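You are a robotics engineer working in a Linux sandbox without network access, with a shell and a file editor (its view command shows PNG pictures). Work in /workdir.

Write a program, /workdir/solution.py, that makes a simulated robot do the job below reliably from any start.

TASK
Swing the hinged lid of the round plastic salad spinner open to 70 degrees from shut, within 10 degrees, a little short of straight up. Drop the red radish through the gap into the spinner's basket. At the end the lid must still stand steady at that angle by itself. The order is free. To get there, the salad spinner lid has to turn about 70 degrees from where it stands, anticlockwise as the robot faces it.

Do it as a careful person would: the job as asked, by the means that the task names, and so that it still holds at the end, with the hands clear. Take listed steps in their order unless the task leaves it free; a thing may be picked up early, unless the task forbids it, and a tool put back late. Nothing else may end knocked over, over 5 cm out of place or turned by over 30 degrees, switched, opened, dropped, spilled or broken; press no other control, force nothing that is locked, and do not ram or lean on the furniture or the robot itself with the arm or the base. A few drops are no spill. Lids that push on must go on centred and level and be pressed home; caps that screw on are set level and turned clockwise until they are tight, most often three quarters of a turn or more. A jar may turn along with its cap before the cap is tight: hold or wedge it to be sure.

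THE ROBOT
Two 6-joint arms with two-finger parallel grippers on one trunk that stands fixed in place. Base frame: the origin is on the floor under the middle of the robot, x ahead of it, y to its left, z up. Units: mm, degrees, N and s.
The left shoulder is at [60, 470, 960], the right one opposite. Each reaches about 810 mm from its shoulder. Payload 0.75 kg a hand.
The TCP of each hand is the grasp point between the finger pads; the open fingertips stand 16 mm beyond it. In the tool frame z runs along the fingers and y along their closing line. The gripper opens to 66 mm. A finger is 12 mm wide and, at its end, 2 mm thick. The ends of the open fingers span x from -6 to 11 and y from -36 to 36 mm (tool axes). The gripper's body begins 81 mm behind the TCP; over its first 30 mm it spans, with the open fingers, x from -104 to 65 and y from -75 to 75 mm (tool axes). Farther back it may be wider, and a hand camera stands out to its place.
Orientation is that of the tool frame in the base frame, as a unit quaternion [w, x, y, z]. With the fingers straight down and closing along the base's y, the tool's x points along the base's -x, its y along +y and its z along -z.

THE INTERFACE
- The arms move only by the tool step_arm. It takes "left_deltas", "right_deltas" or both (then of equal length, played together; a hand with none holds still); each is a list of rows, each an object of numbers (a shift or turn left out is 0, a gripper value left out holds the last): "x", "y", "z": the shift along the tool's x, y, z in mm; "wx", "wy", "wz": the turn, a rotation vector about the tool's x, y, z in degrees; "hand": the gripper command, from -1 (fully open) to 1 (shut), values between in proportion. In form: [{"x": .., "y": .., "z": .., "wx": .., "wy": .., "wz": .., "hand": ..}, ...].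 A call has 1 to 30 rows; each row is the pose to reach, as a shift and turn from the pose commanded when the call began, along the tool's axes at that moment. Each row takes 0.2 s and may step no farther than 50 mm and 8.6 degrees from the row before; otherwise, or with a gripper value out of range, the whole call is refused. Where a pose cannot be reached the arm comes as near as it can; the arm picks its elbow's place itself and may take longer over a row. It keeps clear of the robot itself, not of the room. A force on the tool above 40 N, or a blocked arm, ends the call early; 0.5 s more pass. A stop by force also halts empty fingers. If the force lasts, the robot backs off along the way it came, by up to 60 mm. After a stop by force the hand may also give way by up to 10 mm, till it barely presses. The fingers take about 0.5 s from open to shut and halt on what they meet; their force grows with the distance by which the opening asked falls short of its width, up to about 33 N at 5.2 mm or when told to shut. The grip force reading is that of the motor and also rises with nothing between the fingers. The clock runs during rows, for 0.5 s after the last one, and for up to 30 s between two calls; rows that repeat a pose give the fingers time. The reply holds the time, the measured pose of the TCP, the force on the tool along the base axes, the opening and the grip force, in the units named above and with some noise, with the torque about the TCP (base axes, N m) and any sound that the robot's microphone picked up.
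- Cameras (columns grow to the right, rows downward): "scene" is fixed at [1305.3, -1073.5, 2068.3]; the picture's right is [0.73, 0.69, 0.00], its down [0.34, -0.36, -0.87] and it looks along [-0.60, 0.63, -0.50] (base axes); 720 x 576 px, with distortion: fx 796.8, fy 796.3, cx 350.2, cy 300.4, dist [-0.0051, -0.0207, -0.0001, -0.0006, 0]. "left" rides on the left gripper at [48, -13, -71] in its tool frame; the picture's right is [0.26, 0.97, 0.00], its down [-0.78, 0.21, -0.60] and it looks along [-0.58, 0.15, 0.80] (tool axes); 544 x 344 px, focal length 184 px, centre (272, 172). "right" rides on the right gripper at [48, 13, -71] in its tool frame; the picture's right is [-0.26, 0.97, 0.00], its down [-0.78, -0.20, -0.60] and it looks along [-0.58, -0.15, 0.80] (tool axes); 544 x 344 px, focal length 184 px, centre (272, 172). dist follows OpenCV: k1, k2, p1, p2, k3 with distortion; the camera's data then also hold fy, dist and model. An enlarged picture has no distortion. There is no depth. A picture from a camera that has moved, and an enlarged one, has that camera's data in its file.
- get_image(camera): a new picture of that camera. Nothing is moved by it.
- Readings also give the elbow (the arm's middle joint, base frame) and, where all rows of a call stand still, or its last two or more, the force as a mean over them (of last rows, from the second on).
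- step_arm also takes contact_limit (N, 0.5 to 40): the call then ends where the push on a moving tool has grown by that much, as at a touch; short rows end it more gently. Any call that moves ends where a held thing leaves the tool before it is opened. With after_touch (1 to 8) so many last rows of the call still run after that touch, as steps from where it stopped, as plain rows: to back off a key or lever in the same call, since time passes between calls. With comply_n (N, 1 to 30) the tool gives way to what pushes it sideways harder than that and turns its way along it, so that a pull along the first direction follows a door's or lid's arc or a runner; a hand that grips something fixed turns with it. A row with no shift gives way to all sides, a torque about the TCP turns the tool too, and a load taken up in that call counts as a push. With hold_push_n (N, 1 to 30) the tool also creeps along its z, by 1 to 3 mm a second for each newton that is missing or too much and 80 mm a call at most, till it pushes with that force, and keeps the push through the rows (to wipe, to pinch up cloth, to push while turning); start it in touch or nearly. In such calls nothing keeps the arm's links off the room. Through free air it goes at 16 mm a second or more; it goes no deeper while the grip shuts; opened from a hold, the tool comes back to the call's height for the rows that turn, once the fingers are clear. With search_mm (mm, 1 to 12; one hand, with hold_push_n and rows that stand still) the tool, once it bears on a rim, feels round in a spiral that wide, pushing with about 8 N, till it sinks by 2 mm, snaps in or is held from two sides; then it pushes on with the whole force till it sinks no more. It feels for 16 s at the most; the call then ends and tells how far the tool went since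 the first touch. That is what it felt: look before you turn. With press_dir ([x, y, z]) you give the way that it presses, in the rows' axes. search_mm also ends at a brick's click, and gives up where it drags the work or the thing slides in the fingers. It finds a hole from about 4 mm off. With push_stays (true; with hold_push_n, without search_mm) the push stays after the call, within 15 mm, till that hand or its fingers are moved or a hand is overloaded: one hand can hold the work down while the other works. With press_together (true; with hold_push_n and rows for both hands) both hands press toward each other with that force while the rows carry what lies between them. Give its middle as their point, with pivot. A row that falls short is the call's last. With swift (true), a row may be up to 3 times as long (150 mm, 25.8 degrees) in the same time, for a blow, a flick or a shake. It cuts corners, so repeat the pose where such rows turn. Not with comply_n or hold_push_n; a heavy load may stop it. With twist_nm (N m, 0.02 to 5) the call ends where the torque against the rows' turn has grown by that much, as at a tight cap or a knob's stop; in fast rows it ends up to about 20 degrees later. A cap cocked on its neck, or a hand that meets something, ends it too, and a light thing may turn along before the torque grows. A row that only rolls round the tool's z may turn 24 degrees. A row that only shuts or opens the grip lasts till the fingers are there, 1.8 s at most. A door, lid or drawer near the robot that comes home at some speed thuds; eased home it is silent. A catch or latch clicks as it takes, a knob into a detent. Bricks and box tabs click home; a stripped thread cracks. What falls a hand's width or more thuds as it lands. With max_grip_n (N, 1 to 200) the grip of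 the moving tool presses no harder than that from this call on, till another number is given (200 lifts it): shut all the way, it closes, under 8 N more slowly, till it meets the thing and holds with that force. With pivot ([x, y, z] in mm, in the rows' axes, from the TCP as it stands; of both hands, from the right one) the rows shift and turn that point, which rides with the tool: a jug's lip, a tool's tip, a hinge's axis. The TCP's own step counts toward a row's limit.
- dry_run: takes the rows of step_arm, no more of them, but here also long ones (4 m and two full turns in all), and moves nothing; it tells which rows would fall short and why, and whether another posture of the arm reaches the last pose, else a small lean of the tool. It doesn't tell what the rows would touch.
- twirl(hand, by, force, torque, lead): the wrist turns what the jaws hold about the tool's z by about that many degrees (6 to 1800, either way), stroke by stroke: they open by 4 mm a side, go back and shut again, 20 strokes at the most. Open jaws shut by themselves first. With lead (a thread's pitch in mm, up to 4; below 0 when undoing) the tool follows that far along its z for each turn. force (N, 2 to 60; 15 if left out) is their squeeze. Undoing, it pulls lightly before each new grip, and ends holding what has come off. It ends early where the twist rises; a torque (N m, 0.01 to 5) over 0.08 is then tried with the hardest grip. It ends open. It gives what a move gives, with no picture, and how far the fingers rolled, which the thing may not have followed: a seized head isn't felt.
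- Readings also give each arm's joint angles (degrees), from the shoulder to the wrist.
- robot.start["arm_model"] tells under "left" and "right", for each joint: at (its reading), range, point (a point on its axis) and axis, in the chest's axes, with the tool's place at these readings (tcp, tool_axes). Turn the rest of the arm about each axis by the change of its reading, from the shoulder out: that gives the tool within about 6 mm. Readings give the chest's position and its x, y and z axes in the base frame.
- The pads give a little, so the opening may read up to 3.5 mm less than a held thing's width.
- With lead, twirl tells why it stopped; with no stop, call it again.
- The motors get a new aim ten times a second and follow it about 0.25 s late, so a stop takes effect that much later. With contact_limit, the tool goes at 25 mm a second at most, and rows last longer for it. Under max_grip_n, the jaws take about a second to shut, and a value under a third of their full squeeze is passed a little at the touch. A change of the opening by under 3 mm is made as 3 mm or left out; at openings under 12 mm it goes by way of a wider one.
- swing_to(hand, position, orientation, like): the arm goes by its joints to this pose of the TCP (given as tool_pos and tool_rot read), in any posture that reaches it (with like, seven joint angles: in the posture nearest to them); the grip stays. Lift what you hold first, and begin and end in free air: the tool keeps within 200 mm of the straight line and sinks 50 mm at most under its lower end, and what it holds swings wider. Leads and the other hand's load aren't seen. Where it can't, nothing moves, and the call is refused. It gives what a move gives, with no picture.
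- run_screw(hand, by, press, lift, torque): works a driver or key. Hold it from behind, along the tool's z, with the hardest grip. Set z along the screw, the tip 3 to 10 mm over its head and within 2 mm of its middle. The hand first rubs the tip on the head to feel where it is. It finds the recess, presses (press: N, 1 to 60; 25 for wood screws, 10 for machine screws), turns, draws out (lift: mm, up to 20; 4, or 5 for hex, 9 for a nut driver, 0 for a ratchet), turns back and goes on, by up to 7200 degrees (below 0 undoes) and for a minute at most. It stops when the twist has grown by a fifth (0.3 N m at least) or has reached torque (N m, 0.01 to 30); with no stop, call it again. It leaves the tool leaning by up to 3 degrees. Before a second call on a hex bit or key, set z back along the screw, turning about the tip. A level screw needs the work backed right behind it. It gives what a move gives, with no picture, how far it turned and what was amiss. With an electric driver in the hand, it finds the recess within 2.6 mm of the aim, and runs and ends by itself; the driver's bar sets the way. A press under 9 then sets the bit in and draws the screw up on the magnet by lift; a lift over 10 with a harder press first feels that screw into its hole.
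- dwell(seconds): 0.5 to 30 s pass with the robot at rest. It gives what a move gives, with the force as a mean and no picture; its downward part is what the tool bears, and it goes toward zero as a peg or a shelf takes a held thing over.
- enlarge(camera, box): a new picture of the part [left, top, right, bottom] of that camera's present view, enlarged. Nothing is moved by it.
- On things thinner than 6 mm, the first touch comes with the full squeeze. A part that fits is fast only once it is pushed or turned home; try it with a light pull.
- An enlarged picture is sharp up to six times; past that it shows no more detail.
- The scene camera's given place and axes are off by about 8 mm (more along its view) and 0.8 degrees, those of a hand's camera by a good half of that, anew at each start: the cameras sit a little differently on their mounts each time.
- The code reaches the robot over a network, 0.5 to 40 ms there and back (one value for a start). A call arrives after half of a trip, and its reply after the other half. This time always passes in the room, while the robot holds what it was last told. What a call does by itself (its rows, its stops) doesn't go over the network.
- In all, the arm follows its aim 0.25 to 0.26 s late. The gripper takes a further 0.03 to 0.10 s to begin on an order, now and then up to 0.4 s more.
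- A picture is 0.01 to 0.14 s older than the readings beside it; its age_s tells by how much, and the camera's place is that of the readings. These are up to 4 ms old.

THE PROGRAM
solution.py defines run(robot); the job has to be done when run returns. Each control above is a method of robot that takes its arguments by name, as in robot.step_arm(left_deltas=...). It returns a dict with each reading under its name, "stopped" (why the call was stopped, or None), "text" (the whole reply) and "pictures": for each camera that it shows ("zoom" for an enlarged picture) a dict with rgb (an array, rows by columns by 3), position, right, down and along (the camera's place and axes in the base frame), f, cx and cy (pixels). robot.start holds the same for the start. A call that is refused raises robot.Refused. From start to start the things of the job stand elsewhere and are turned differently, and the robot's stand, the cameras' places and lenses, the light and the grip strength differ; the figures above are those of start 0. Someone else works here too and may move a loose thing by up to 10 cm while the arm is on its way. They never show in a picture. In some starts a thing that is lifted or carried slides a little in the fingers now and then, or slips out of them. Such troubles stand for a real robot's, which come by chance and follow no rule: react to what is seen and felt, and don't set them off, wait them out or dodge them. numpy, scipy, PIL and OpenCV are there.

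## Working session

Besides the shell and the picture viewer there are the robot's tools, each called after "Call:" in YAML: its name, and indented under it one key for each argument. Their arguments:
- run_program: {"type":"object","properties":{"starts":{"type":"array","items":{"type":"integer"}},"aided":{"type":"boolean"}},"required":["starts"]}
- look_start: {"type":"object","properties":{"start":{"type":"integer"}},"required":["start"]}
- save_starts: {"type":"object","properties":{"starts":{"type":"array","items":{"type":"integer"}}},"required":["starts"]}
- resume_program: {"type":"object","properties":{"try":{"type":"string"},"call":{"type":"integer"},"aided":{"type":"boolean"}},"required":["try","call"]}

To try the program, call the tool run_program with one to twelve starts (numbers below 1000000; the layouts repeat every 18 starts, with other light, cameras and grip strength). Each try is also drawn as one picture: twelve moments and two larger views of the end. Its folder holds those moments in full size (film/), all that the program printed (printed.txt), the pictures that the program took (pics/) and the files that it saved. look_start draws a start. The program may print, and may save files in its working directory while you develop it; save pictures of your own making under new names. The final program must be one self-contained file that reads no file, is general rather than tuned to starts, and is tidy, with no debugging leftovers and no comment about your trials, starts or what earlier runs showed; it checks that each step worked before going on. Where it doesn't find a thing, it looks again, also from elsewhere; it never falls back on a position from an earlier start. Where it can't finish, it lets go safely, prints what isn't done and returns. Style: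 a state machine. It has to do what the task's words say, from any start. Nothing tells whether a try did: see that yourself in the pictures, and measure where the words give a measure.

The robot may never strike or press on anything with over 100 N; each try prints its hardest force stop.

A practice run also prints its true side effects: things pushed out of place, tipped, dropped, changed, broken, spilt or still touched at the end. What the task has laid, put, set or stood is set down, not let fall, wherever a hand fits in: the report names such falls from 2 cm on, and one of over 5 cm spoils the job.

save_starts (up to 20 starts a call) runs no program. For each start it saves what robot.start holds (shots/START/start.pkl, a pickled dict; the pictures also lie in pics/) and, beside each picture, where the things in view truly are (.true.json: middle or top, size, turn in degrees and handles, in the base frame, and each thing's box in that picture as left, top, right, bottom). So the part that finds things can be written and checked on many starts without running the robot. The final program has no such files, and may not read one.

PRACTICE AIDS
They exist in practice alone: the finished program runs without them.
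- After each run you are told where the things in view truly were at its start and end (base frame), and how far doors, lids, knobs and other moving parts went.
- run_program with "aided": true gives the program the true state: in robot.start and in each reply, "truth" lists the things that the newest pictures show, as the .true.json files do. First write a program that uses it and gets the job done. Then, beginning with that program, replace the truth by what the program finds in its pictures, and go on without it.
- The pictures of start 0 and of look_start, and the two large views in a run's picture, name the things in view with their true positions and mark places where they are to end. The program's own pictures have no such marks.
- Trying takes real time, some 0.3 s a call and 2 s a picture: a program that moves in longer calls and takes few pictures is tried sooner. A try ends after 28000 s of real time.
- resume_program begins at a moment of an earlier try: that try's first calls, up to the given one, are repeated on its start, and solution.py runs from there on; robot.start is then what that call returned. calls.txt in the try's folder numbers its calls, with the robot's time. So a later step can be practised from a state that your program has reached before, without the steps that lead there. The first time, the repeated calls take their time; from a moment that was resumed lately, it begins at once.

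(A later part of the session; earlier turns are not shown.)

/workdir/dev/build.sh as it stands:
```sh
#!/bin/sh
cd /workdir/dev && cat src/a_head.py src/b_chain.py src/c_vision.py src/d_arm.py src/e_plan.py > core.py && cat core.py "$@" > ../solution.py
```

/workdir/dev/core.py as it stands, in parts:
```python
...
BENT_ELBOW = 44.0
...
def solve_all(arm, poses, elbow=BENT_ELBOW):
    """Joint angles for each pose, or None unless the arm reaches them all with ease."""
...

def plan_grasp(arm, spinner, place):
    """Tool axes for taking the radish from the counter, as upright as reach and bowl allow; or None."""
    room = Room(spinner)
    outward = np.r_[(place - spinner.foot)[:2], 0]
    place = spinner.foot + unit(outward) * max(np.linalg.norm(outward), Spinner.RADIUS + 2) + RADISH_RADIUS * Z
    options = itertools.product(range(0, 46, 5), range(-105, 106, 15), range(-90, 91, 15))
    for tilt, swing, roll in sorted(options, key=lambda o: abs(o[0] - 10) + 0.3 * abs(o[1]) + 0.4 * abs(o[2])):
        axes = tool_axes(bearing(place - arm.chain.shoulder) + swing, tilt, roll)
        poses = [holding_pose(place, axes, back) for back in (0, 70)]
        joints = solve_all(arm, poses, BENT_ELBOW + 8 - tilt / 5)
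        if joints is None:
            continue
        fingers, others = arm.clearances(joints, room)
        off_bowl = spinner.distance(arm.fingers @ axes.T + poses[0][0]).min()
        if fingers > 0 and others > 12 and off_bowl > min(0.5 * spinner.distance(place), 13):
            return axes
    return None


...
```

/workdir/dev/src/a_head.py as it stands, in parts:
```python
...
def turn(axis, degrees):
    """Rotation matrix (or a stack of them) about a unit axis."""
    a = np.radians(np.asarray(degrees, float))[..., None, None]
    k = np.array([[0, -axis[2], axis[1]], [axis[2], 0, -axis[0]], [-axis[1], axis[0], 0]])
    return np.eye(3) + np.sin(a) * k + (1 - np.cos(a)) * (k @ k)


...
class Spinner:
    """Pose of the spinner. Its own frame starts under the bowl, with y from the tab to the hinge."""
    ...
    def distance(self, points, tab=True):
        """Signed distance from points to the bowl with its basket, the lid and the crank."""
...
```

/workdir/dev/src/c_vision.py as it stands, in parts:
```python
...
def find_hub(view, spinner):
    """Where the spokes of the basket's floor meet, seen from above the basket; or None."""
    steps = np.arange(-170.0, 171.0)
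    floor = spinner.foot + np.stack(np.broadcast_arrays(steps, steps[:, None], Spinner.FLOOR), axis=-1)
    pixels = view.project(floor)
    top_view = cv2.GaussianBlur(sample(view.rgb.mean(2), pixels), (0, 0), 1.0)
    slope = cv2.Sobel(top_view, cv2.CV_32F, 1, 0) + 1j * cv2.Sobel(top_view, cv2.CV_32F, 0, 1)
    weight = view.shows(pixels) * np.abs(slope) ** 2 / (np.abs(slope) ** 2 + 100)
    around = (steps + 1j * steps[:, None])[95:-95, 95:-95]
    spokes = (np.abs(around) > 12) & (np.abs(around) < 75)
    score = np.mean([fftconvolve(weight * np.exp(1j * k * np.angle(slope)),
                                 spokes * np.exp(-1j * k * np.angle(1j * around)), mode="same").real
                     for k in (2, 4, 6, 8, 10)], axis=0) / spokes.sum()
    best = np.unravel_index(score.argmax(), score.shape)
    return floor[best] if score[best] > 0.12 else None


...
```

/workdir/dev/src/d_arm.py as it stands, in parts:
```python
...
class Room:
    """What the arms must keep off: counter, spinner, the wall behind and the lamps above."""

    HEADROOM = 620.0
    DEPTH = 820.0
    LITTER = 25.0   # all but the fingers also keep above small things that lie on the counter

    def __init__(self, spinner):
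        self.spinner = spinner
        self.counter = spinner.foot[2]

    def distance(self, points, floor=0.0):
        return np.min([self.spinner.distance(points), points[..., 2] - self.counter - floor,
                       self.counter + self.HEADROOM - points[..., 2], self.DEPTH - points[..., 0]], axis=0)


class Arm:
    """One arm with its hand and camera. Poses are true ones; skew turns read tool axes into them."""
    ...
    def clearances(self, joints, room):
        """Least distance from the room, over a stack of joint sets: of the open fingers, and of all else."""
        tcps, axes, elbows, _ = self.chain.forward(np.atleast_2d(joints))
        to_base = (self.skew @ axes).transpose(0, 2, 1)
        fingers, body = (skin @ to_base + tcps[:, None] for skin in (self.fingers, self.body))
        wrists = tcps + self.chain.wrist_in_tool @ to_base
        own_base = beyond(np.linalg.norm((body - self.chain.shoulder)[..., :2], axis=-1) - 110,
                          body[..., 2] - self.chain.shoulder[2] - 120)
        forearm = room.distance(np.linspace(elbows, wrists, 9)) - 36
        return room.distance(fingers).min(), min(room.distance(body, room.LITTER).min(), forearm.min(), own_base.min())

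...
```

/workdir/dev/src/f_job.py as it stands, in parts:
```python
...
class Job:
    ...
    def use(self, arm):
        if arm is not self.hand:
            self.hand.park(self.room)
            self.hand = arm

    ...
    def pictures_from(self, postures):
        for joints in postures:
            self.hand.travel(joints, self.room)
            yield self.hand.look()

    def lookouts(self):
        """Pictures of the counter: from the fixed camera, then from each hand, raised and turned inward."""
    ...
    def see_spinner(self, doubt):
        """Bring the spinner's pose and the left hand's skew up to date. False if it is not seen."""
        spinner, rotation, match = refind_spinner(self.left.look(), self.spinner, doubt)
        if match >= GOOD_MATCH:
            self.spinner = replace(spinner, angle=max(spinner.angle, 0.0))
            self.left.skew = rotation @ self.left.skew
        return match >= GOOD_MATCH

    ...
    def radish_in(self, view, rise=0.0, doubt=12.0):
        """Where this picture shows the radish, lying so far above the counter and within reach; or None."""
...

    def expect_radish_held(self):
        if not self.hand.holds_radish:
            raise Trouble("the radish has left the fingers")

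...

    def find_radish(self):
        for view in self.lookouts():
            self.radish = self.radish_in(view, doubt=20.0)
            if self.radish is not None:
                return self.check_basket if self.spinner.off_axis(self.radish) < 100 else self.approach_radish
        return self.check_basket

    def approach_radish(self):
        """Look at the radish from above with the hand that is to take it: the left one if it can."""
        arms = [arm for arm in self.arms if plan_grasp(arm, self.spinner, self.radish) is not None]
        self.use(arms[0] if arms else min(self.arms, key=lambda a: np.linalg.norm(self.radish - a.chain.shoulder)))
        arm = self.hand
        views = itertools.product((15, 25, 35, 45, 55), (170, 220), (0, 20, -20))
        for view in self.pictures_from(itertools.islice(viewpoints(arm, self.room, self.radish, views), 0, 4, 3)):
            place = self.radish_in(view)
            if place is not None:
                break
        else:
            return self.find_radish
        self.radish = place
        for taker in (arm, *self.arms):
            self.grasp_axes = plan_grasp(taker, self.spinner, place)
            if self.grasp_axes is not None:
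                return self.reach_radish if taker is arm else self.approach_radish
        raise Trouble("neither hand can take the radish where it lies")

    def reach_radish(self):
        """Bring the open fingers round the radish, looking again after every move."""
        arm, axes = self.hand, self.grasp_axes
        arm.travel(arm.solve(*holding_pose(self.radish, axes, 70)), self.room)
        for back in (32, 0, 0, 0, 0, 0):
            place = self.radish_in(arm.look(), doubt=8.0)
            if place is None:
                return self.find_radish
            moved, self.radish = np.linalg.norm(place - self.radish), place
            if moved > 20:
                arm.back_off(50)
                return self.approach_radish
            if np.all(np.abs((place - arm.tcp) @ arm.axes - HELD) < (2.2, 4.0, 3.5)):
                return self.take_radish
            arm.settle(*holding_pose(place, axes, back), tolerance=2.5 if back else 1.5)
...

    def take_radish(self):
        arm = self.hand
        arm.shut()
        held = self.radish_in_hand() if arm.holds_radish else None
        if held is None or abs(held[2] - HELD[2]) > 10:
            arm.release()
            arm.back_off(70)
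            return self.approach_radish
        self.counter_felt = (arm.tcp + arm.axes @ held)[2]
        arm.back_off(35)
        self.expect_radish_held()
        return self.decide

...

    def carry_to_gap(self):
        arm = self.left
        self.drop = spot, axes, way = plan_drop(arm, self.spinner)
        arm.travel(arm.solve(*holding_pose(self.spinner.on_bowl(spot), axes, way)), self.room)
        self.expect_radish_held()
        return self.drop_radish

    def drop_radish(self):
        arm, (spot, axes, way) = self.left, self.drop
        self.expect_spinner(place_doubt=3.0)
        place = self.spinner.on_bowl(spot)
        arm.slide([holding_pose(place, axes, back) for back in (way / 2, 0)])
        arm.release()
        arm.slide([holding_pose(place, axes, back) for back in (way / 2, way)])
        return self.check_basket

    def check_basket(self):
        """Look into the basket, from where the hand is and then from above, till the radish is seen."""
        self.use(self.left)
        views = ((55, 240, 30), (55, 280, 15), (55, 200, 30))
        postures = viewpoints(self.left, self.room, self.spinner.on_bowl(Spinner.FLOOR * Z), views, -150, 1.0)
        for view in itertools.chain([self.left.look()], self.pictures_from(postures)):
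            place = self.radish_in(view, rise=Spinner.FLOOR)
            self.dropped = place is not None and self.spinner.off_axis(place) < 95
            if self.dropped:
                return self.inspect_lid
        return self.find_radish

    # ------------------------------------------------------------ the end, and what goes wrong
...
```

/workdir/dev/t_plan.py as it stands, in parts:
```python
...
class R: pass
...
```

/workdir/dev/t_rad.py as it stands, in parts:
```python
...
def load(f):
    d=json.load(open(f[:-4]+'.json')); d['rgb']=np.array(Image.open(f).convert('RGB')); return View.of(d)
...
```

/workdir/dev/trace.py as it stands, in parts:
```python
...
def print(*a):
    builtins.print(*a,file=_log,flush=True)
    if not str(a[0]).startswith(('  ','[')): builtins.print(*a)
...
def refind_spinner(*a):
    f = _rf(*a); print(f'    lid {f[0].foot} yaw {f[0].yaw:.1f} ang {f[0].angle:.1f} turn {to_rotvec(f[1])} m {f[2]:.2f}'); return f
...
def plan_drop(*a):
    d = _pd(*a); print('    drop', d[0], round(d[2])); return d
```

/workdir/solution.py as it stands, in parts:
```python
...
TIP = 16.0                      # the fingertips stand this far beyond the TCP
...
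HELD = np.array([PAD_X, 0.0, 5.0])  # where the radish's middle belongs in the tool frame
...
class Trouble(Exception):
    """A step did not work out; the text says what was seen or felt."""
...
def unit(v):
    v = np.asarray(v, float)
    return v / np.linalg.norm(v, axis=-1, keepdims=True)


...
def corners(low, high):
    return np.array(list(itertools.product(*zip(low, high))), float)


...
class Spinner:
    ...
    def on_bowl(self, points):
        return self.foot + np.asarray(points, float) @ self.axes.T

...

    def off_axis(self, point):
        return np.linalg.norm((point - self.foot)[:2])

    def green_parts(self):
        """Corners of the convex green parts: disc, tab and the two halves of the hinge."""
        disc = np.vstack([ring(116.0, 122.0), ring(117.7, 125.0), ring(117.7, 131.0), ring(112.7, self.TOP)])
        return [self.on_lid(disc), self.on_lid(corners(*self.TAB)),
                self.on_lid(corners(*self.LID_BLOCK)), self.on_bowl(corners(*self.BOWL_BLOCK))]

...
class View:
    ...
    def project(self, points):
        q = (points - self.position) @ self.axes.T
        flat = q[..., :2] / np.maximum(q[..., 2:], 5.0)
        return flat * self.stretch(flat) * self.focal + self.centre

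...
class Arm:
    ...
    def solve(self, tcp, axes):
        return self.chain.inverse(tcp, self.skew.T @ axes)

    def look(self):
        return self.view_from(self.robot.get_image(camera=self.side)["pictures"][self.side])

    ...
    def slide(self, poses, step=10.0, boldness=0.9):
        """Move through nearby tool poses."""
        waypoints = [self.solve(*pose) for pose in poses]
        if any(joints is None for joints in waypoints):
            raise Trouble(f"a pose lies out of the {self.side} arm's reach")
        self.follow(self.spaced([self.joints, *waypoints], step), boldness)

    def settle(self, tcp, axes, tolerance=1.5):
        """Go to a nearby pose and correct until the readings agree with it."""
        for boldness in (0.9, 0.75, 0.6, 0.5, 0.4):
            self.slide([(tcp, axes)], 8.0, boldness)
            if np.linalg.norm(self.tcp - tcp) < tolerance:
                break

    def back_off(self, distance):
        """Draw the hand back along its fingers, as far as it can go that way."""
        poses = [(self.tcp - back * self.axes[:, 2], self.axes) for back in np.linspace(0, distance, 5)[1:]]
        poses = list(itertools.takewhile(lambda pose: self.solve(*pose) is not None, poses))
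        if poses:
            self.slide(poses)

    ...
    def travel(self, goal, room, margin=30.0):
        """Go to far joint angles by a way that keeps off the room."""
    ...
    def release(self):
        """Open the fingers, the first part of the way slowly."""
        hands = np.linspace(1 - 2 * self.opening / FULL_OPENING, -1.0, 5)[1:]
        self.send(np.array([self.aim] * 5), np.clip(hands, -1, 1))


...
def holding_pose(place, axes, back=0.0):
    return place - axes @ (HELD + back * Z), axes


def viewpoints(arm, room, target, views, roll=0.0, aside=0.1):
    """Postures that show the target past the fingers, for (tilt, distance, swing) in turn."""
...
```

```bash
cd /workdir/dev && python - <<'E'
def sub(path, old, new):
    s=open(path).read()
    assert s.count(old)==1, (path, old, s.count(old))
    open(path,'w').write(s.replace(old,new))
A,C,D,E,F=('src/%s.py'%n for n in ('a_head','c_vision','d_arm','e_plan','f_job'))
sub(C,'score[best] > 0.12','score[best] > 0.09')
sub(D,'''    DEPTH = 820.0
    LITTER = 25.0   # all but the fingers also keep above small things that lie on the counter

    def __init__(self, spinner):
        self.spinner = spinner
''','''    DEPTH = 820.0

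    def __init__(self, spinner, litter=25.0):
        self.spinner = spinner
        self.litter = litter    # all but the fingers also keep above small things on the counter
''')
sub(D,'room.LITTER','room.litter')
sub(E,'''def plan_grasp(arm, spinner, place):
    """Tool axes for taking the radish from the counter, as upright as reach and bowl allow; or None."""
    room = Room(spinner)
''','''def plan_grasp(arm, spinner, place, tight=False):
    """Tool axes for taking the radish from the counter, as upright as reach and bowl allow; or None.

    A tight plan lets the arm stretch farther and the hand lean closer to the counter.
    """
    room = Room(spinner, litter=0.0) if tight else Room(spinner)
''')
sub(E,'range(0, 46, 5), range(-105, 106, 15)','range(0, 51, 5), range(-105, 106, 15)')
sub(E,'solve_all(arm, poses, BENT_ELBOW + 8 - tilt / 5)','solve_all(arm, poses, BENT_ELBOW + (-6 if tight else 8 - tilt / 5))')
sub(E,'if fingers > 0 and others > 12 and off_bowl > min(0.5 * spinner.distance(place), 13):','if fingers > 0 and others > 12 and off_bowl > min(0.4 * spinner.distance(place), 13):')
E
./build.sh src/f_job.py trace.py; cat > t_cover.py <<'E'
from t_plan import *
r=R(); r.start=pickle.load(open('/workdir/shots/0/start.pkl','rb')); L=Arm(r,'left'); Rr=Arm(r,'right')
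c=eval(__import__('sys').argv[1])
sp=Spinner(np.array([*c,910.]),0,73); out=[f'{c} around 135..315 by 15']
for rad in (115,135,160,200):
    row=''
    for a in range(135,316,15):
        p=sp.foot+turn(Z,a)@[rad,0,14.6]
        row+=' '+next((n for n,arm,t in (('L',L,0),('R',Rr,0),('l',L,1),('r',Rr,1)) if plan_grasp(arm,sp,p,t) is not None),'.')
    out.append(f'{rad} {row}')
print('\n'.join(out))
E
export OMP_NUM_THREADS=1; (python t_cover.py 530,100 & python t_cover.py 580,200; wait; python t_cover.py 530,200 & python t_cover.py 580,150; wait)
```

```text
(530, 100) around 135..315 by 15
115  . . L L L L R R R r . . .
135  . l L L L L R R R R r . .
160  l L L L L L L R R R R r .
200  L L L L L L L L R R R r .
(580, 200) around 135..315 by 15
115  . . L L L L L r . . . . .
135  . . L L L L L r r . . . .
160  l L L L L L L L l r . . .
200  L L L L L L L L L r . . .
(580, 150) around 135..315 by 15
115  . . L L L L r r r . . . .
135  . l L L L L R R r . . . .
160  l L L L L L L R R r r . .
200  L L L L L L L L R R r . .
(530, 200) around 135..315 by 15
115  . . L L L L L r r . . . .
135  . l L L L L L r r . . . .
160  l L L L L L L L R r r . .
200  L L L L L L L L L R r . .
```

```bash
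cd /workdir/dev && python - <<'E'
def sub(path, old, new):
    s=open(path).read()
    assert s.count(old)==1, (path, old, s.count(old))
    open(path,'w').write(s.replace(old,new))
def between(path,a,b,new):
    s=open(path).read(); i,j=s.index(a),s.index(b); open(path,'w').write(s[:i]+new+s[j:])
A,C,D,E,F=('src/%s.py'%n for n in ('a_head','c_vision','d_arm','e_plan','f_job'))
sub(A,'''    def green_parts(self):''','''    def surrounds(self, point):
        return np.linalg.norm((point - self.foot)[:2]) < 92

    def green_parts(self):''')
sub(A,'''    def off_axis(self, point):
        return np.linalg.norm((point - self.foot)[:2])

''','')
sub(F,'''        spinner, rotation, match = refind_spinner(self.left.look(), self.spinner, doubt)
''','''        arm, view = self.left, self.left.look()
        if arm.holds_radish:
            covered = view.project(arm.tcp + corners(HELD - 12, HELD + 12) @ arm.axes.T)
            view = replace(view, blind=(*view.blind, covered))
        spinner, rotation, match = refind_spinner(view, self.spinner, doubt)
''')
sub(F,'self.left.skew = rotation @ self.left.skew','arm.skew = rotation @ arm.skew')
between(F,'    def find_radish','    def take_radish','''    def find_radish(self):
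        for view in self.lookouts():
            self.radish = self.radish_in(view, doubt=20.0)
            if self.radish is not None:
                return self.check_basket if self.spinner.surrounds(self.radish) else self.approach_radish
        return self.check_basket

    def approach_radish(self):
        """Look at the radish from above with the hand that is to take it, and plan the grasp."""
        self.use(self.taker())
        arm = self.hand
        views = itertools.product((15, 25, 35, 45, 55), (170, 220), (0, 20, -20))
        postures = itertools.islice(viewpoints(arm, self.room, self.radish, views), 0, 4, 3)
        places = (self.radish_in(view) for view in self.pictures_from(postures))
        self.radish = next((place for place in places if place is not None), None)
        if self.radish is None:
            return self.find_radish
        if self.spinner.surrounds(self.radish):
            return self.check_basket
        for tight in (False, True):
            self.grasp_axes = plan_grasp(arm, self.spinner, self.radish, tight)
            if self.grasp_axes is not None:
                return self.reach_radish
        if self.taker() is arm:
            raise Trouble("neither hand can take the radish where it lies")
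        return self.approach_radish

    def reach_radish(self):
        """Bring the open fingers round the radish, looking again after every move."""
        arm, axes = self.hand, self.grasp_axes
        arm.travel(arm.solve(*holding_pose(self.radish, axes, 70)), self.room)
        for back, leeway in ((32, 1), (0, 1), (0, 1), (0, 1.2), (0, 1.6), (0, 2.2)):
            place = self.radish_in(arm.look(), doubt=8.0)
            if place is None:
                return self.find_radish
            moved, self.radish = np.linalg.norm(place - self.radish), place
            if moved > 20:
                arm.back_off(50)
                return self.approach_radish
            if np.all(np.abs((place - arm.tcp) @ arm.axes - HELD) < leeway * np.array([2.2, 4.0, 2.8])):
                return self.take_radish
            arm.settle(*holding_pose(place, axes, back), tolerance=2.5 if back else 1.5)
        raise Trouble("the fingers do not get round the radish")

''')
sub(F,'if held is None or abs(held[2] - HELD[2]) > 10:','if held is None or not -7 < held[2] < TIP - 3.5:')
sub(F,'''    def expect_radish_held(self):''','''    def taker(self):
        """The arm to fetch the radish: the left one if it can do so with ease, for it has to drop it."""
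        for tight, arm in itertools.product((False, True), self.arms):
            if plan_grasp(arm, self.spinner, self.radish, tight) is not None:
                return arm
        return min(self.arms, key=lambda arm: np.linalg.norm(self.radish - arm.chain.shoulder))

    def expect_radish_held(self):''')
between(F,'    def carry_to_gap','    def check_basket','''    def carry_to_gap(self):
        """Bring the radish over the rim from the robot's side, where both hands can reach the counter."""
        arm = self.left
        self.drop = spot, axes, way = plan_drop(arm, self.spinner)
        entry = holding_pose(self.spinner.on_bowl(spot), axes, way)[0]
        for short in (150, 0):
            arm.travel(arm.solve(entry - short * unit(entry * [1, 1, 0]), axes), self.room)
            self.expect_radish_held()
        return self.drop_radish

    def drop_radish(self):
        arm, (spot, axes, way) = self.left, self.drop
        hub = find_hub(arm.look(), self.spinner)
        shift = None if hub is None else hub - self.spinner.on_bowl(Spinner.FLOOR * Z)
        if shift is None or np.linalg.norm(shift) > 25:
            raise Trouble("the basket is not seen under the hand")
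        place = self.spinner.on_bowl(spot) + 0.7 * shift    # the rest is put down to the wrist's skew
        arm.slide([holding_pose(place, axes, back) for back in (way / 2, 0)])
        arm.release()
        arm.slide([holding_pose(place, axes, back) for back in (way / 2, way)])
        return self.check_basket

''')
sub(F,'''            place = self.radish_in(view, rise=Spinner.FLOOR)
            self.dropped = place is not None and self.spinner.off_axis(place) < 95
            if self.dropped:
                return self.inspect_lid
        return self.find_radish
''','''            self.radish = self.radish_in(view, rise=Spinner.FLOOR)
            if self.radish is not None:
                self.dropped = self.spinner.surrounds(self.radish)
                return self.inspect_lid if self.dropped else self.approach_radish
        return self.find_radish
''')
s=open('trace.py').read()
s+='''_fh = find_hub
def find_hub(v, s):
    h = _fh(v, s); print('    hub', None if h is None else h - s.foot); return h
'''
open('trace.py','w').write(s)
E
./build.sh src/f_job.py trace.py; python -c "import ast;ast.parse(open('/workdir/solution.py').read())"; python t_plan.py 2>&1 | grep -v drop | cut -c1-120
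```

```text
0 [530. 200.] [343. -13.] ['h-60 t10 r0', 'h58 t10 r0'] 0.0
   hook h21 t70 r-120 [   2. -131.  118.] 9 0.8
   relay [382.  24. 925.] ['h-54 t10 r-0', 'h57 t15 r0'] 0.0
1 [530. 150.] [ 289. -164.] ['h-70 t35 r0', 'h53 t10 r0'] 0.0
   hook h12 t80 r-120 [  -1. -132.  120.] 10 0.8
   relay [354.   2. 925.] ['h-58 t10 r0', 'h58 t10 r0'] 0.0
2 [530. 150.] [517. -34.] [None, 'h44 t25 r0'] 0.4
3 [530. 200.] [431. -87.] ['h-56 t35 r0', 'h46 t10 r0'] 0.0
4 [580. 200.] [459.  -8.] ['h-50 t25 r0', 'h49 t20 r0'] 0.0
   hook h12 t80 r-120 [  -1. -132.  120.] 10 0.6
   relay [432.  24. 925.] ['h-50 t15 r0', 'h53 t20 r0'] 0.0
5 [580. 150.] [346. -64.] ['h-62 t20 r0', 'h55 t10 r0'] 0.0
   hook h9 t90 r-120 [  -4. -134.  121.] 9 0.5
   relay [404.   2. 925.] ['h-54 t15 r0', 'h54 t15 r0'] 0.0
6 [530. 150.] [ 309. -171.] [None, 'h50 t10 r0'] 0.4
7 [530. 200.] [ 409. -158.] [None, 'h42 t10 r0'] 0.3
8 [530. 200.] [414.  47.] ['h-5 t10 r0', 'h56 t25 r0'] 0.0
9 [530. 150.] [363. -33.] ['h-59 t15 r0', 'h55 t10 r0'] 0.0
10 [530. 100.] [ 414. -149.] [None, 'h42 t10 r-0'] 0.2
   hook h6 t90 r-120 [  -4. -134.  121.] 10 0.5
   relay [314.  21. 925.] ['h-60 t10 r0', 'h63 t10 r0'] 0.0
11 [530. 150.] [ 347. -225.] [None, 'h41 t10 r0'] 0.1
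12 [530. 200.] [456. -22.] ['h-51 t25 r0', 'h49 t20 r0'] 0.0
13 [530. 150.] [370.  41.] ['h-24 t10 r0', 'h59 t20 r0'] 0.0
14 [530. 150.] [394. -85.] ['h-59 t30 r0', 'h49 t10 r0'] 0.0
15 [580. 200.] [359. 116.] ['h-50 t10 r0', 'h63 t30 r0'] 0.0
16 [530. 100.] [ 461. -188.] [None, 'h35 t10 r0'] 0.1
17 [530. 150.] [340.  62.] ['h-56 t10 r-0', 'h62 t20 r0'] 0.0
```

Call:
run_program:
  starts: [52,48,54,55,56,58,59,60,61,64]

```text
start 52: the program ran to its end; ended at 148 s after 72 calls; force stops 0; side effects: none; picture: runs/015_start52/film.png
truly, at the start (base frame, mm): salad spinner lid middle [530.0, 100.0, 1039.0], turned to -0.0 degrees (shut 0.0, open 100.0); radish middle [461.0, -188.0, 924.0], turned -20.0 degrees; walnut middle [332.0, 350.0, 925.0], turned -90.0 degrees
truly, at the end (base frame, mm): salad spinner lid middle [530.0, 195.0, 1159.0], turned to 73.1 degrees (shut 0.0, open 100.0); radish middle [495.0, 148.0, 937.0], turned 41.0 degrees; spinner basket top [528.0, 102.0, 924.0], turned -2.0 degrees; salad spinner crank middle [558.0, 247.0, 1131.0], turned to -57.7 degrees (shut 0.0, open 360.0)
truly, parts that move: salad spinner lid turns from 0 (shut) to 100 (open) degrees: -0 at the start, -0 to 73.2 on the way, 73.1 at the end; salad spinner crank turns from 0 (shut) to 360 (open) degrees: 0 at the start, -57.7 to 0 on the way, -57.7 at the end; spinner basket turns from 0 (shut) to 360 (open) degrees: 0 at the start, 0 to 0.3 on the way, 0.3 at the end; peninsula outer top drawer slides from 0 (shut) to 420 (open) mm: 0 at the start, 0 to 0 on the way, 0 at the end; spinner basket turns from 0 (shut) to 360 (open) degrees: 0.1 at the start, 0.1 to 0.1 on the way, 0.1 at the end; dining lamp switch turns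 from 0 (shut) to 12 (open) degrees: 12 at the start, 12 to 12 on the way, 12 at the end; spinner basket turns from 0 (shut) to 360 (open) degrees: 0.3 at the start, 0.3 to 0.3 on the way, 0.3 at the end
Done: the lid stands at 72 degrees and the radish lies in the basket.

start 48: the program ran to its end; ended at 113 s after 51 calls; force stops 0; side effects: none; picture: runs/015_start48/film.png
truly, at the start (base frame, mm): salad spinner lid middle [530.0, 200.0, 1039.0], turned to -0.0 degrees (shut 0.0, open 100.0); radish middle [456.0, -22.0, 924.0], turned -68.0 degrees; walnut middle [339.0, 450.0, 925.0], turned -90.0 degrees; salad spinner crank middle [579.0, 200.0, 1082.0], turned to 0.0 degrees (shut 0.0, open 360.0); salad spinner middle [530.0, 211.0, 970.0], turned 0.0 degrees; spinner basket middle [530.0, 200.0, 953.0], turned to 0.0 degrees (shut 0.0, open 360.0)
truly, at the end (base frame, mm): salad spinner lid middle [530.0, 292.0, 1158.0], turned to 72.1 degrees (shut 0.0, open 100.0); radish middle [537.0, 198.0, 937.0], turned 77.0 degrees; spinner basket top [528.0, 202.0, 924.0], turned -1.0 degrees; salad spinner crank middle [558.0, 345.0, 1131.0], turned to -57.3 degrees (shut 0.0, open 360.0); salad spinner middle [529.0, 213.0, 970.0], turned -1.0 degrees; spinner basket middle [528.0, 202.0, 953.0], turned to 0.2 degrees (shut 0.0, open 360.0)
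truly, parts that move: salad spinner lid turns from 0 (shut) to 100 (open) degrees: -0 at the start, -0 to 72.2 on the way, 72.1 at the end; salad spinner crank turns from 0 (shut) to 360 (open) degrees: 0 at the start, -57.3 to 0 on the way, -57.3 at the end; spinner basket turns from 0 (shut) to 360 (open) degrees: 0 at the start, 0 to 0.2 on the way, 0.2 at the end; dining lamp switch turns from 0 (shut) to 12 (open) degrees: 12 at the start, 12 to 12 on the way, 12 at the end; spinner basket turns from 0 (shut) to 360 (open) degrees: 0 at the start, 0 to 0 on the way, 0 at the end; spinner basket turns from 0 (shut) to 360 (open) degrees: 0.2 at the start, 0.2 to 0.2 on the way, 0.2 at the end
Done: the lid stands at 74 degrees and the radish lies in the basket.

start 54: the program ran to its end; ended at 111 s after 49 calls; force stops 0; side effects: none; picture: runs/015_start54/film.png
truly, at the start (base frame, mm): salad spinner lid middle [530.0, 200.0, 1039.0], turned to -0.0 degrees (shut 0.0, open 100.0); radish middle [343.0, -13.0, 924.0], turned 8.0 degrees; walnut middle [265.0, 450.0, 925.0], turned -90.0 degrees; salad spinner crank middle [579.0, 200.0, 1082.0], turned to 0.0 degrees (shut 0.0, open 360.0); salad spinner middle [530.0, 211.0, 970.0], turned 0.0 degrees; spinner basket middle [530.0, 200.0, 953.0], turned to 0.0 degrees (shut 0.0, open 360.0)
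truly, at the end (base frame, mm): salad spinner lid middle [530.0, 297.0, 1160.0], turned to 74.3 degrees (shut 0.0, open 100.0); radish middle [532.0, 259.0, 937.0], turned 169.0 degrees; spinner basket top [528.0, 202.0, 924.0], turned -2.0 degrees; walnut middle [265.0, 450.0, 925.0], turned -90.0 degrees; salad spinner middle [528.0, 213.0, 970.0], turned -2.0 degrees; spinner basket middle [528.0, 202.0, 953.0], turned to 0.3 degrees (shut 0.0, open 360.0)
truly, parts that move: salad spinner lid turns from 0 (shut) to 100 (open) degrees: -0 at the start, -0 to 74.4 on the way, 74.3 at the end; salad spinner crank turns from 0 (shut) to 360 (open) degrees: 0 at the start, -57.7 to 0 on the way, -57.7 at the end; spinner basket turns from 0 (shut) to 360 (open) degrees: 0 at the start, 0 to 0.3 on the way, 0.3 at the end; peninsula outer top drawer slides from 0 (shut) to 420 (open) mm: 0 at the start, 0 to 0 on the way, 0 at the end; dining lamp switch turns from 0 (shut) to 12 (open) degrees: 12 at the start, 12 to 12 on the way, 12 at the end; spinner basket turns from 0 (shut) to 360 (open) degrees: 0.3 at the start, 0.3 to 0.3 on the way, 0.3 at the end; peninsula outer second drawer slides from 0 (shut) to 420 (open) mm: 0 at the start, 0 to 0 on the way, 0 at the end
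Done: the lid stands at 74 degrees and the radish lies in the basket.

start 55: the program ran to its end; ended at 124 s after 63 calls; force stops 0; side effects: none; picture: runs/015_start55/film.png
truly, at the start (base frame, mm): salad spinner lid middle [530.0, 150.0, 1039.0], turned to -0.0 degrees (shut 0.0, open 100.0); radish middle [289.0, -164.0, 924.0], turned 162.0 degrees; walnut middle [400.0, 348.0, 925.0], turned -90.0 degrees; salad spinner crank middle [579.0, 150.0, 1082.0], turned to 0.0 degrees (shut 0.0, open 360.0); salad spinner middle [530.0, 161.0, 970.0], turned 0.0 degrees; spinner basket middle [530.0, 150.0, 953.0], turned to 0.0 degrees (shut 0.0, open 360.0)
truly, at the end (base frame, mm): salad spinner lid middle [530.0, 246.0, 1160.0], turned to 74.4 degrees (shut 0.0, open 100.0); radish middle [511.0, 87.0, 937.0], turned 82.0 degrees; spinner basket top [530.0, 150.0, 924.0], turned 0.0 degrees; salad spinner crank middle [556.0, 298.0, 1130.0], turned to -57.8 degrees (shut 0.0, open 360.0); salad spinner middle [530.0, 162.0, 970.0], turned 0.0 degrees; spinner basket middle [530.0, 150.0, 953.0], turned to -0.0 degrees (shut 0.0, open 360.0)
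truly, parts that move: salad spinner lid turns from 0 (shut) to 100 (open) degrees: -0 at the start, -0 to 74.5 on the way, 74.4 at the end; salad spinner crank turns from 0 (shut) to 360 (open) degrees: 0 at the start, -57.8 to 0 on the way, -57.8 at the end; spinner basket turns from 0 (shut) to 360 (open) degrees: 0 at the start, 0 to 0 on the way, -0 at the end; spinner basket turns from 0 (shut) to 360 (open) degrees: 0 at the start, 0 to 0 on the way, -0 at the end; peninsula outer top drawer slides from 0 (shut) to 420 (open) mm: 0 at the start, 0 to 0 on the way, 0 at the end
Done: the lid stands at 73 degrees and the radish lies in the basket.

start 56: the program ran to its end; ended at 187 s after 107 calls; force stops 0; side effects: none; picture: runs/015_start56/film.png
truly, at the start (base frame, mm): salad spinner lid middle [530.0, 150.0, 1039.0], turned to -0.0 degrees (shut 0.0, open 100.0); radish middle [517.0, -34.0, 924.0], turned 75.0 degrees; spinner basket top [530.0, 150.0, 924.0], turned 0.0 degrees; walnut middle [587.0, 400.0, 925.0], turned -90.0 degrees; salad spinner crank middle [579.0, 150.0, 1082.0], turned to 0.0 degrees (shut 0.0, open 360.0); salad spinner middle [530.0, 161.0, 970.0], turned 0.0 degrees; spinner basket middle [530.0, 150.0, 953.0], turned to 0.0 degrees (shut 0.0, open 360.0)
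truly, at the end (base frame, mm): salad spinner lid middle [530.0, 243.0, 1159.0], turned to 72.7 degrees (shut 0.0, open 100.0); radish middle [533.0, 149.0, 937.0], turned 171.0 degrees; spinner basket top [529.0, 151.0, 924.0], turned -1.0 degrees; walnut middle [587.0, 400.0, 925.0], turned -90.0 degrees; salad spinner middle [529.0, 162.0, 970.0], turned -1.0 degrees; spinner basket middle [529.0, 151.0, 953.0], turned to 0.0 degrees (shut 0.0, open 360.0)
truly, parts that move: salad spinner lid turns from 0 (shut) to 100 (open) degrees: -0 at the start, -0 to 72.8 on the way, 72.7 at the end; salad spinner crank turns from 0 (shut) to 360 (open) degrees: 0 at the start, -57.3 to 0 on the way, -57.3 at the end; spinner basket turns from 0 (shut) to 360 (open) degrees: 0 at the start, 0 to 0 on the way, -0 at the end; dining lamp switch turns from 0 (shut) to 12 (open) degrees: 12 at the start, 12 to 12 on the way, 12 at the end; spinner basket turns from 0 (shut) to 360 (open) degrees: 0 at the start, 0 to 0 on the way, 0 at the end; peninsula outer top drawer slides from 0 (shut) to 420 (open) mm: 0 at the start, 0 to 0 on the way, 0 at the end
Done: the lid stands at 74 degrees and the radish lies in the basket.

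start 58: the program ran to its end; ended at 112 s after 53 calls; force stops 0; side effects: none; picture: runs/015_start58/film.png
truly, at the start (base frame, mm): salad spinner lid middle [580.0, 200.0, 1039.0], turned to -0.0 degrees (shut 0.0, open 100.0); radish middle [459.0, -8.0, 924.0], turned -109.0 degrees; walnut middle [481.0, 450.0, 925.0], turned -90.0 degrees; salad spinner crank middle [629.0, 200.0, 1082.0], turned to 0.0 degrees (shut 0.0, open 360.0); salad spinner middle [580.0, 211.0, 970.0], turned 0.0 degrees; spinner basket middle [580.0, 200.0, 953.0], turned to 0.0 degrees (shut 0.0, open 360.0)
truly, at the end (base frame, mm): salad spinner lid middle [580.0, 297.0, 1159.0], turned to 74.2 degrees (shut 0.0, open 100.0); radish middle [579.0, 178.0, 937.0], turned 175.0 degrees; spinner basket top [578.0, 202.0, 924.0], turned -2.0 degrees; walnut middle [481.0, 450.0, 925.0], turned -90.0 degrees; salad spinner middle [578.0, 213.0, 970.0], turned -1.0 degrees; spinner basket middle [578.0, 202.0, 953.0], turned to 0.2 degrees (shut 0.0, open 360.0)
truly, parts that move: salad spinner lid turns from 0 (shut) to 100 (open) degrees: -0 at the start, -0 to 74.2 on the way, 74.2 at the end; salad spinner crank turns from 0 (shut) to 360 (open) degrees: 0 at the start, -57.9 to 0 on the way, -57.9 at the end; spinner basket turns from 0 (shut) to 360 (open) degrees: 0 at the start, 0 to 0 on the way, 0 at the end; peninsula outer top drawer slides from 0 (shut) to 420 (open) mm: 0 at the start, 0 to 0 on the way, 0 at the end; dining lamp switch turns from 0 (shut) to 12 (open) degrees: 12 at the start, 12 to 12 on the way, 12 at the end; spinner basket turns from 0 (shut) to 360 (open) degrees: 0.2 at the start, 0.2 to 0.2 on the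 way, 0.2 at the end; spinner basket turns from 0 (shut) to 360 (open) degrees: 0.2 at the start, 0.2 to 0.2 on the way, 0.2 at the end; peninsula outer second drawer slides from 0 (shut) to 420 (open) mm: 0 at the start, 0 to 0 on the way, 0 at the end
Done: the lid stands at 76 degrees and the radish lies in the basket.

start 59: the program ran to its end; ended at 114 s after 53 calls; force stops 0; side effects: none; picture: runs/015_start59/film.png
truly, at the start (base frame, mm): salad spinner lid middle [580.0, 150.0, 1039.0], turned to -0.0 degrees (shut 0.0, open 100.0); radish middle [346.0, -64.0, 924.0], turned -71.0 degrees; walnut middle [450.0, 472.0, 925.0], turned -90.0 degrees
truly, at the end (base frame, mm): salad spinner lid middle [580.0, 242.0, 1159.0], turned to 72.7 degrees (shut 0.0, open 100.0); radish middle [637.0, 150.0, 937.0], turned -94.0 degrees; spinner basket top [579.0, 150.0, 924.0], turned 0.0 degrees; walnut middle [450.0, 472.0, 925.0], turned -90.0 degrees; salad spinner crank middle [607.0, 295.0, 1131.0], turned to -57.6 degrees (shut 0.0, open 360.0)
truly, parts that move: salad spinner lid turns from 0 (shut) to 100 (open) degrees: -0 at the start, -0 to 72.9 on the way, 72.7 at the end; salad spinner crank turns from 0 (shut) to 360 (open) degrees: 0 at the start, -57.6 to 0 on the way, -57.6 at the end; peninsula outer top drawer slides from 0 (shut) to 420 (open) mm: 0 at the start, 0 to 0 on the way, 0 at the end; spinner basket turns from 0 (shut) to 360 (open) degrees: 0 at the start, 0 to 0 on the way, -0 at the end; spinner basket turns from 0 (shut) to 360 (open) degrees: 0 at the start, 0 to 0 on the way, -0 at the end; dining lamp switch turns from 0 (shut) to 12 (open) degrees: 12 at the start, 12 to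 12 on the way, 12 at the end; spinner basket turns from 0 (shut) to 360 (open) degrees: -0 at the start, -0.1 to -0 on the way, -0.1 at the end; peninsula outer second drawer slides from 0 (shut) to 420 (open) mm: 0 at the start, 0 to 0 on the way, 0 at the end
Done: the lid stands at 73 degrees and the radish lies in the basket.

start 60: the program ran to its end; ended at 154 s after 83 calls; force stops 0; side effects: none; picture: runs/015_start60/film.png
truly, at the start (base frame, mm): salad spinner lid middle [530.0, 150.0, 1039.0], turned to -0.0 degrees (shut 0.0, open 100.0); radish middle [309.0, -171.0, 924.0], turned -101.0 degrees; walnut middle [314.0, 400.0, 925.0], turned -90.0 degrees; salad spinner crank middle [579.0, 150.0, 1082.0], turned to 0.0 degrees (shut 0.0, open 360.0); salad spinner middle [530.0, 161.0, 970.0], turned 0.0 degrees; spinner basket middle [530.0, 150.0, 953.0], turned to 0.0 degrees (shut 0.0, open 360.0)
truly, at the end (base frame, mm): salad spinner lid middle [530.0, 248.0, 1160.0], turned to 74.7 degrees (shut 0.0, open 100.0); radish middle [588.0, 134.0, 937.0], turned -179.0 degrees; walnut middle [314.0, 400.0, 925.0], turned -90.0 degrees; salad spinner crank middle [557.0, 300.0, 1130.0], turned to -58.0 degrees (shut 0.0, open 360.0); salad spinner middle [529.0, 163.0, 970.0], turned -1.0 degrees; spinner basket middle [529.0, 152.0, 953.0], turned to 0.2 degrees (shut 0.0, open 360.0)
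truly, parts that move: salad spinner lid turns from 0 (shut) to 100 (open) degrees: -0 at the start, -0 to 74.8 on the way, 74.7 at the end; salad spinner crank turns from 0 (shut) to 360 (open) degrees: 0 at the start, -58 to 0 on the way, -58 at the end; spinner basket turns from 0 (shut) to 360 (open) degrees: 0 at the start, 0 to 0.2 on the way, 0.2 at the end; peninsula outer top drawer slides from 0 (shut) to 420 (open) mm: 0 at the start, 0 to 0 on the way, 0 at the end; spinner basket turns from 0 (shut) to 360 (open) degrees: 0 at the start, 0 to 0 on the way, 0 at the end; dining lamp switch turns from 0 (shut) to 12 (open) degrees: 12 at the start, 12 to 12 on the way, 12 at the end; peninsula inner top drawer slides from 0 (shut) to 420 (open) mm: 0 at the start, 0 to 0 on the way, 0 at the end; spinner basket turns from 0 (shut) to 360 (open) degrees: 0.1 at the start, 0.1 to 0.2 on the way, 0.2 at the end
Done: the lid stands at 74 degrees and the radish lies in the basket.

start 61: the program ran to its end; ended at 148 s after 73 calls; force stops 0; side effects: none; picture: runs/015_start61/film.png
truly, at the start (base frame, mm): salad spinner lid middle [530.0, 200.0, 1039.0], turned to -0.0 degrees (shut 0.0, open 100.0); radish middle [409.0, -158.0, 924.0], turned -147.0 degrees; walnut middle [332.0, 450.0, 925.0], turned -90.0 degrees; salad spinner crank middle [579.0, 200.0, 1082.0], turned to 0.0 degrees (shut 0.0, open 360.0); salad spinner middle [530.0, 211.0, 970.0], turned 0.0 degrees; spinner basket middle [530.0, 200.0, 953.0], turned to 0.0 degrees (shut 0.0, open 360.0)
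truly, at the end (base frame, mm): salad spinner lid middle [530.0, 295.0, 1159.0], turned to 73.5 degrees (shut 0.0, open 100.0); radish middle [568.0, 160.0, 937.0], turned -169.0 degrees; walnut middle [332.0, 450.0, 925.0], turned -90.0 degrees; salad spinner middle [529.0, 213.0, 970.0], turned -1.0 degrees; spinner basket middle [529.0, 202.0, 953.0], turned to 0.2 degrees (shut 0.0, open 360.0)
truly, parts that move: salad spinner lid turns from 0 (shut) to 100 (open) degrees: -0 at the start, -0 to 73.6 on the way, 73.5 at the end; salad spinner crank turns from 0 (shut) to 360 (open) degrees: 0 at the start, -57.5 to 0 on the way, -57.5 at the end; spinner basket turns from 0 (shut) to 360 (open) degrees: 0 at the start, 0 to 0.2 on the way, 0.2 at the end; dining lamp switch turns from 0 (shut) to 12 (open) degrees: 12 at the start, 12 to 12 on the way, 12 at the end; spinner basket turns from 0 (shut) to 360 (open) degrees: 0 at the start, 0 to 0 on the way, 0 at the end; spinner basket turns from 0 (shut) to 360 (open) degrees: 0.2 at the start, 0.2 to 0.2 on the way, 0.2 at the end
Done: the lid stands at 74 degrees and the radish lies in the basket.

start 64: the program ran to its end; ended at 155 s after 81 calls; force stops 0; side effects: none; picture: runs/015_start64/film.png
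truly, at the start (base frame, mm): salad spinner lid middle [530.0, 100.0, 1039.0], turned to -0.0 degrees (shut 0.0, open 100.0); radish middle [414.0, -149.0, 924.0], turned -84.0 degrees; spinner basket top [530.0, 100.0, 924.0], turned 0.0 degrees; walnut middle [519.0, 350.0, 925.0], turned -90.0 degrees
truly, at the end (base frame, mm): salad spinner lid middle [530.0, 193.0, 1159.0], turned to 73.2 degrees (shut 0.0, open 100.0); radish middle [508.0, 98.0, 937.0], turned -103.0 degrees; spinner basket top [530.0, 100.0, 924.0], turned 0.0 degrees; salad spinner crank middle [557.0, 246.0, 1131.0], turned to -57.7 degrees (shut 0.0, open 360.0); walnut middle [519.0, 350.0, 925.0], turned -90.0 degrees
truly, parts that move: salad spinner lid turns from 0 (shut) to 100 (open) degrees: -0 at the start, -0 to 73.4 on the way, 73.2 at the end; salad spinner crank turns from 0 (shut) to 360 (open) degrees: 0 at the start, -57.7 to 0 on the way, -57.7 at the end; spinner basket turns from 0 (shut) to 360 (open) degrees: 0 at the start, 0 to 0 on the way, -0 at the end; peninsula outer top drawer slides from 0 (shut) to 420 (open) mm: 0 at the start, 0 to 0 on the way, 0 at the end; dining lamp switch turns from 0 (shut) to 12 (open) degrees: 12 at the start, 12 to 12 on the way, 12 at the end
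Done: the lid stands at 72 degrees and the radish lies in the basket.
```

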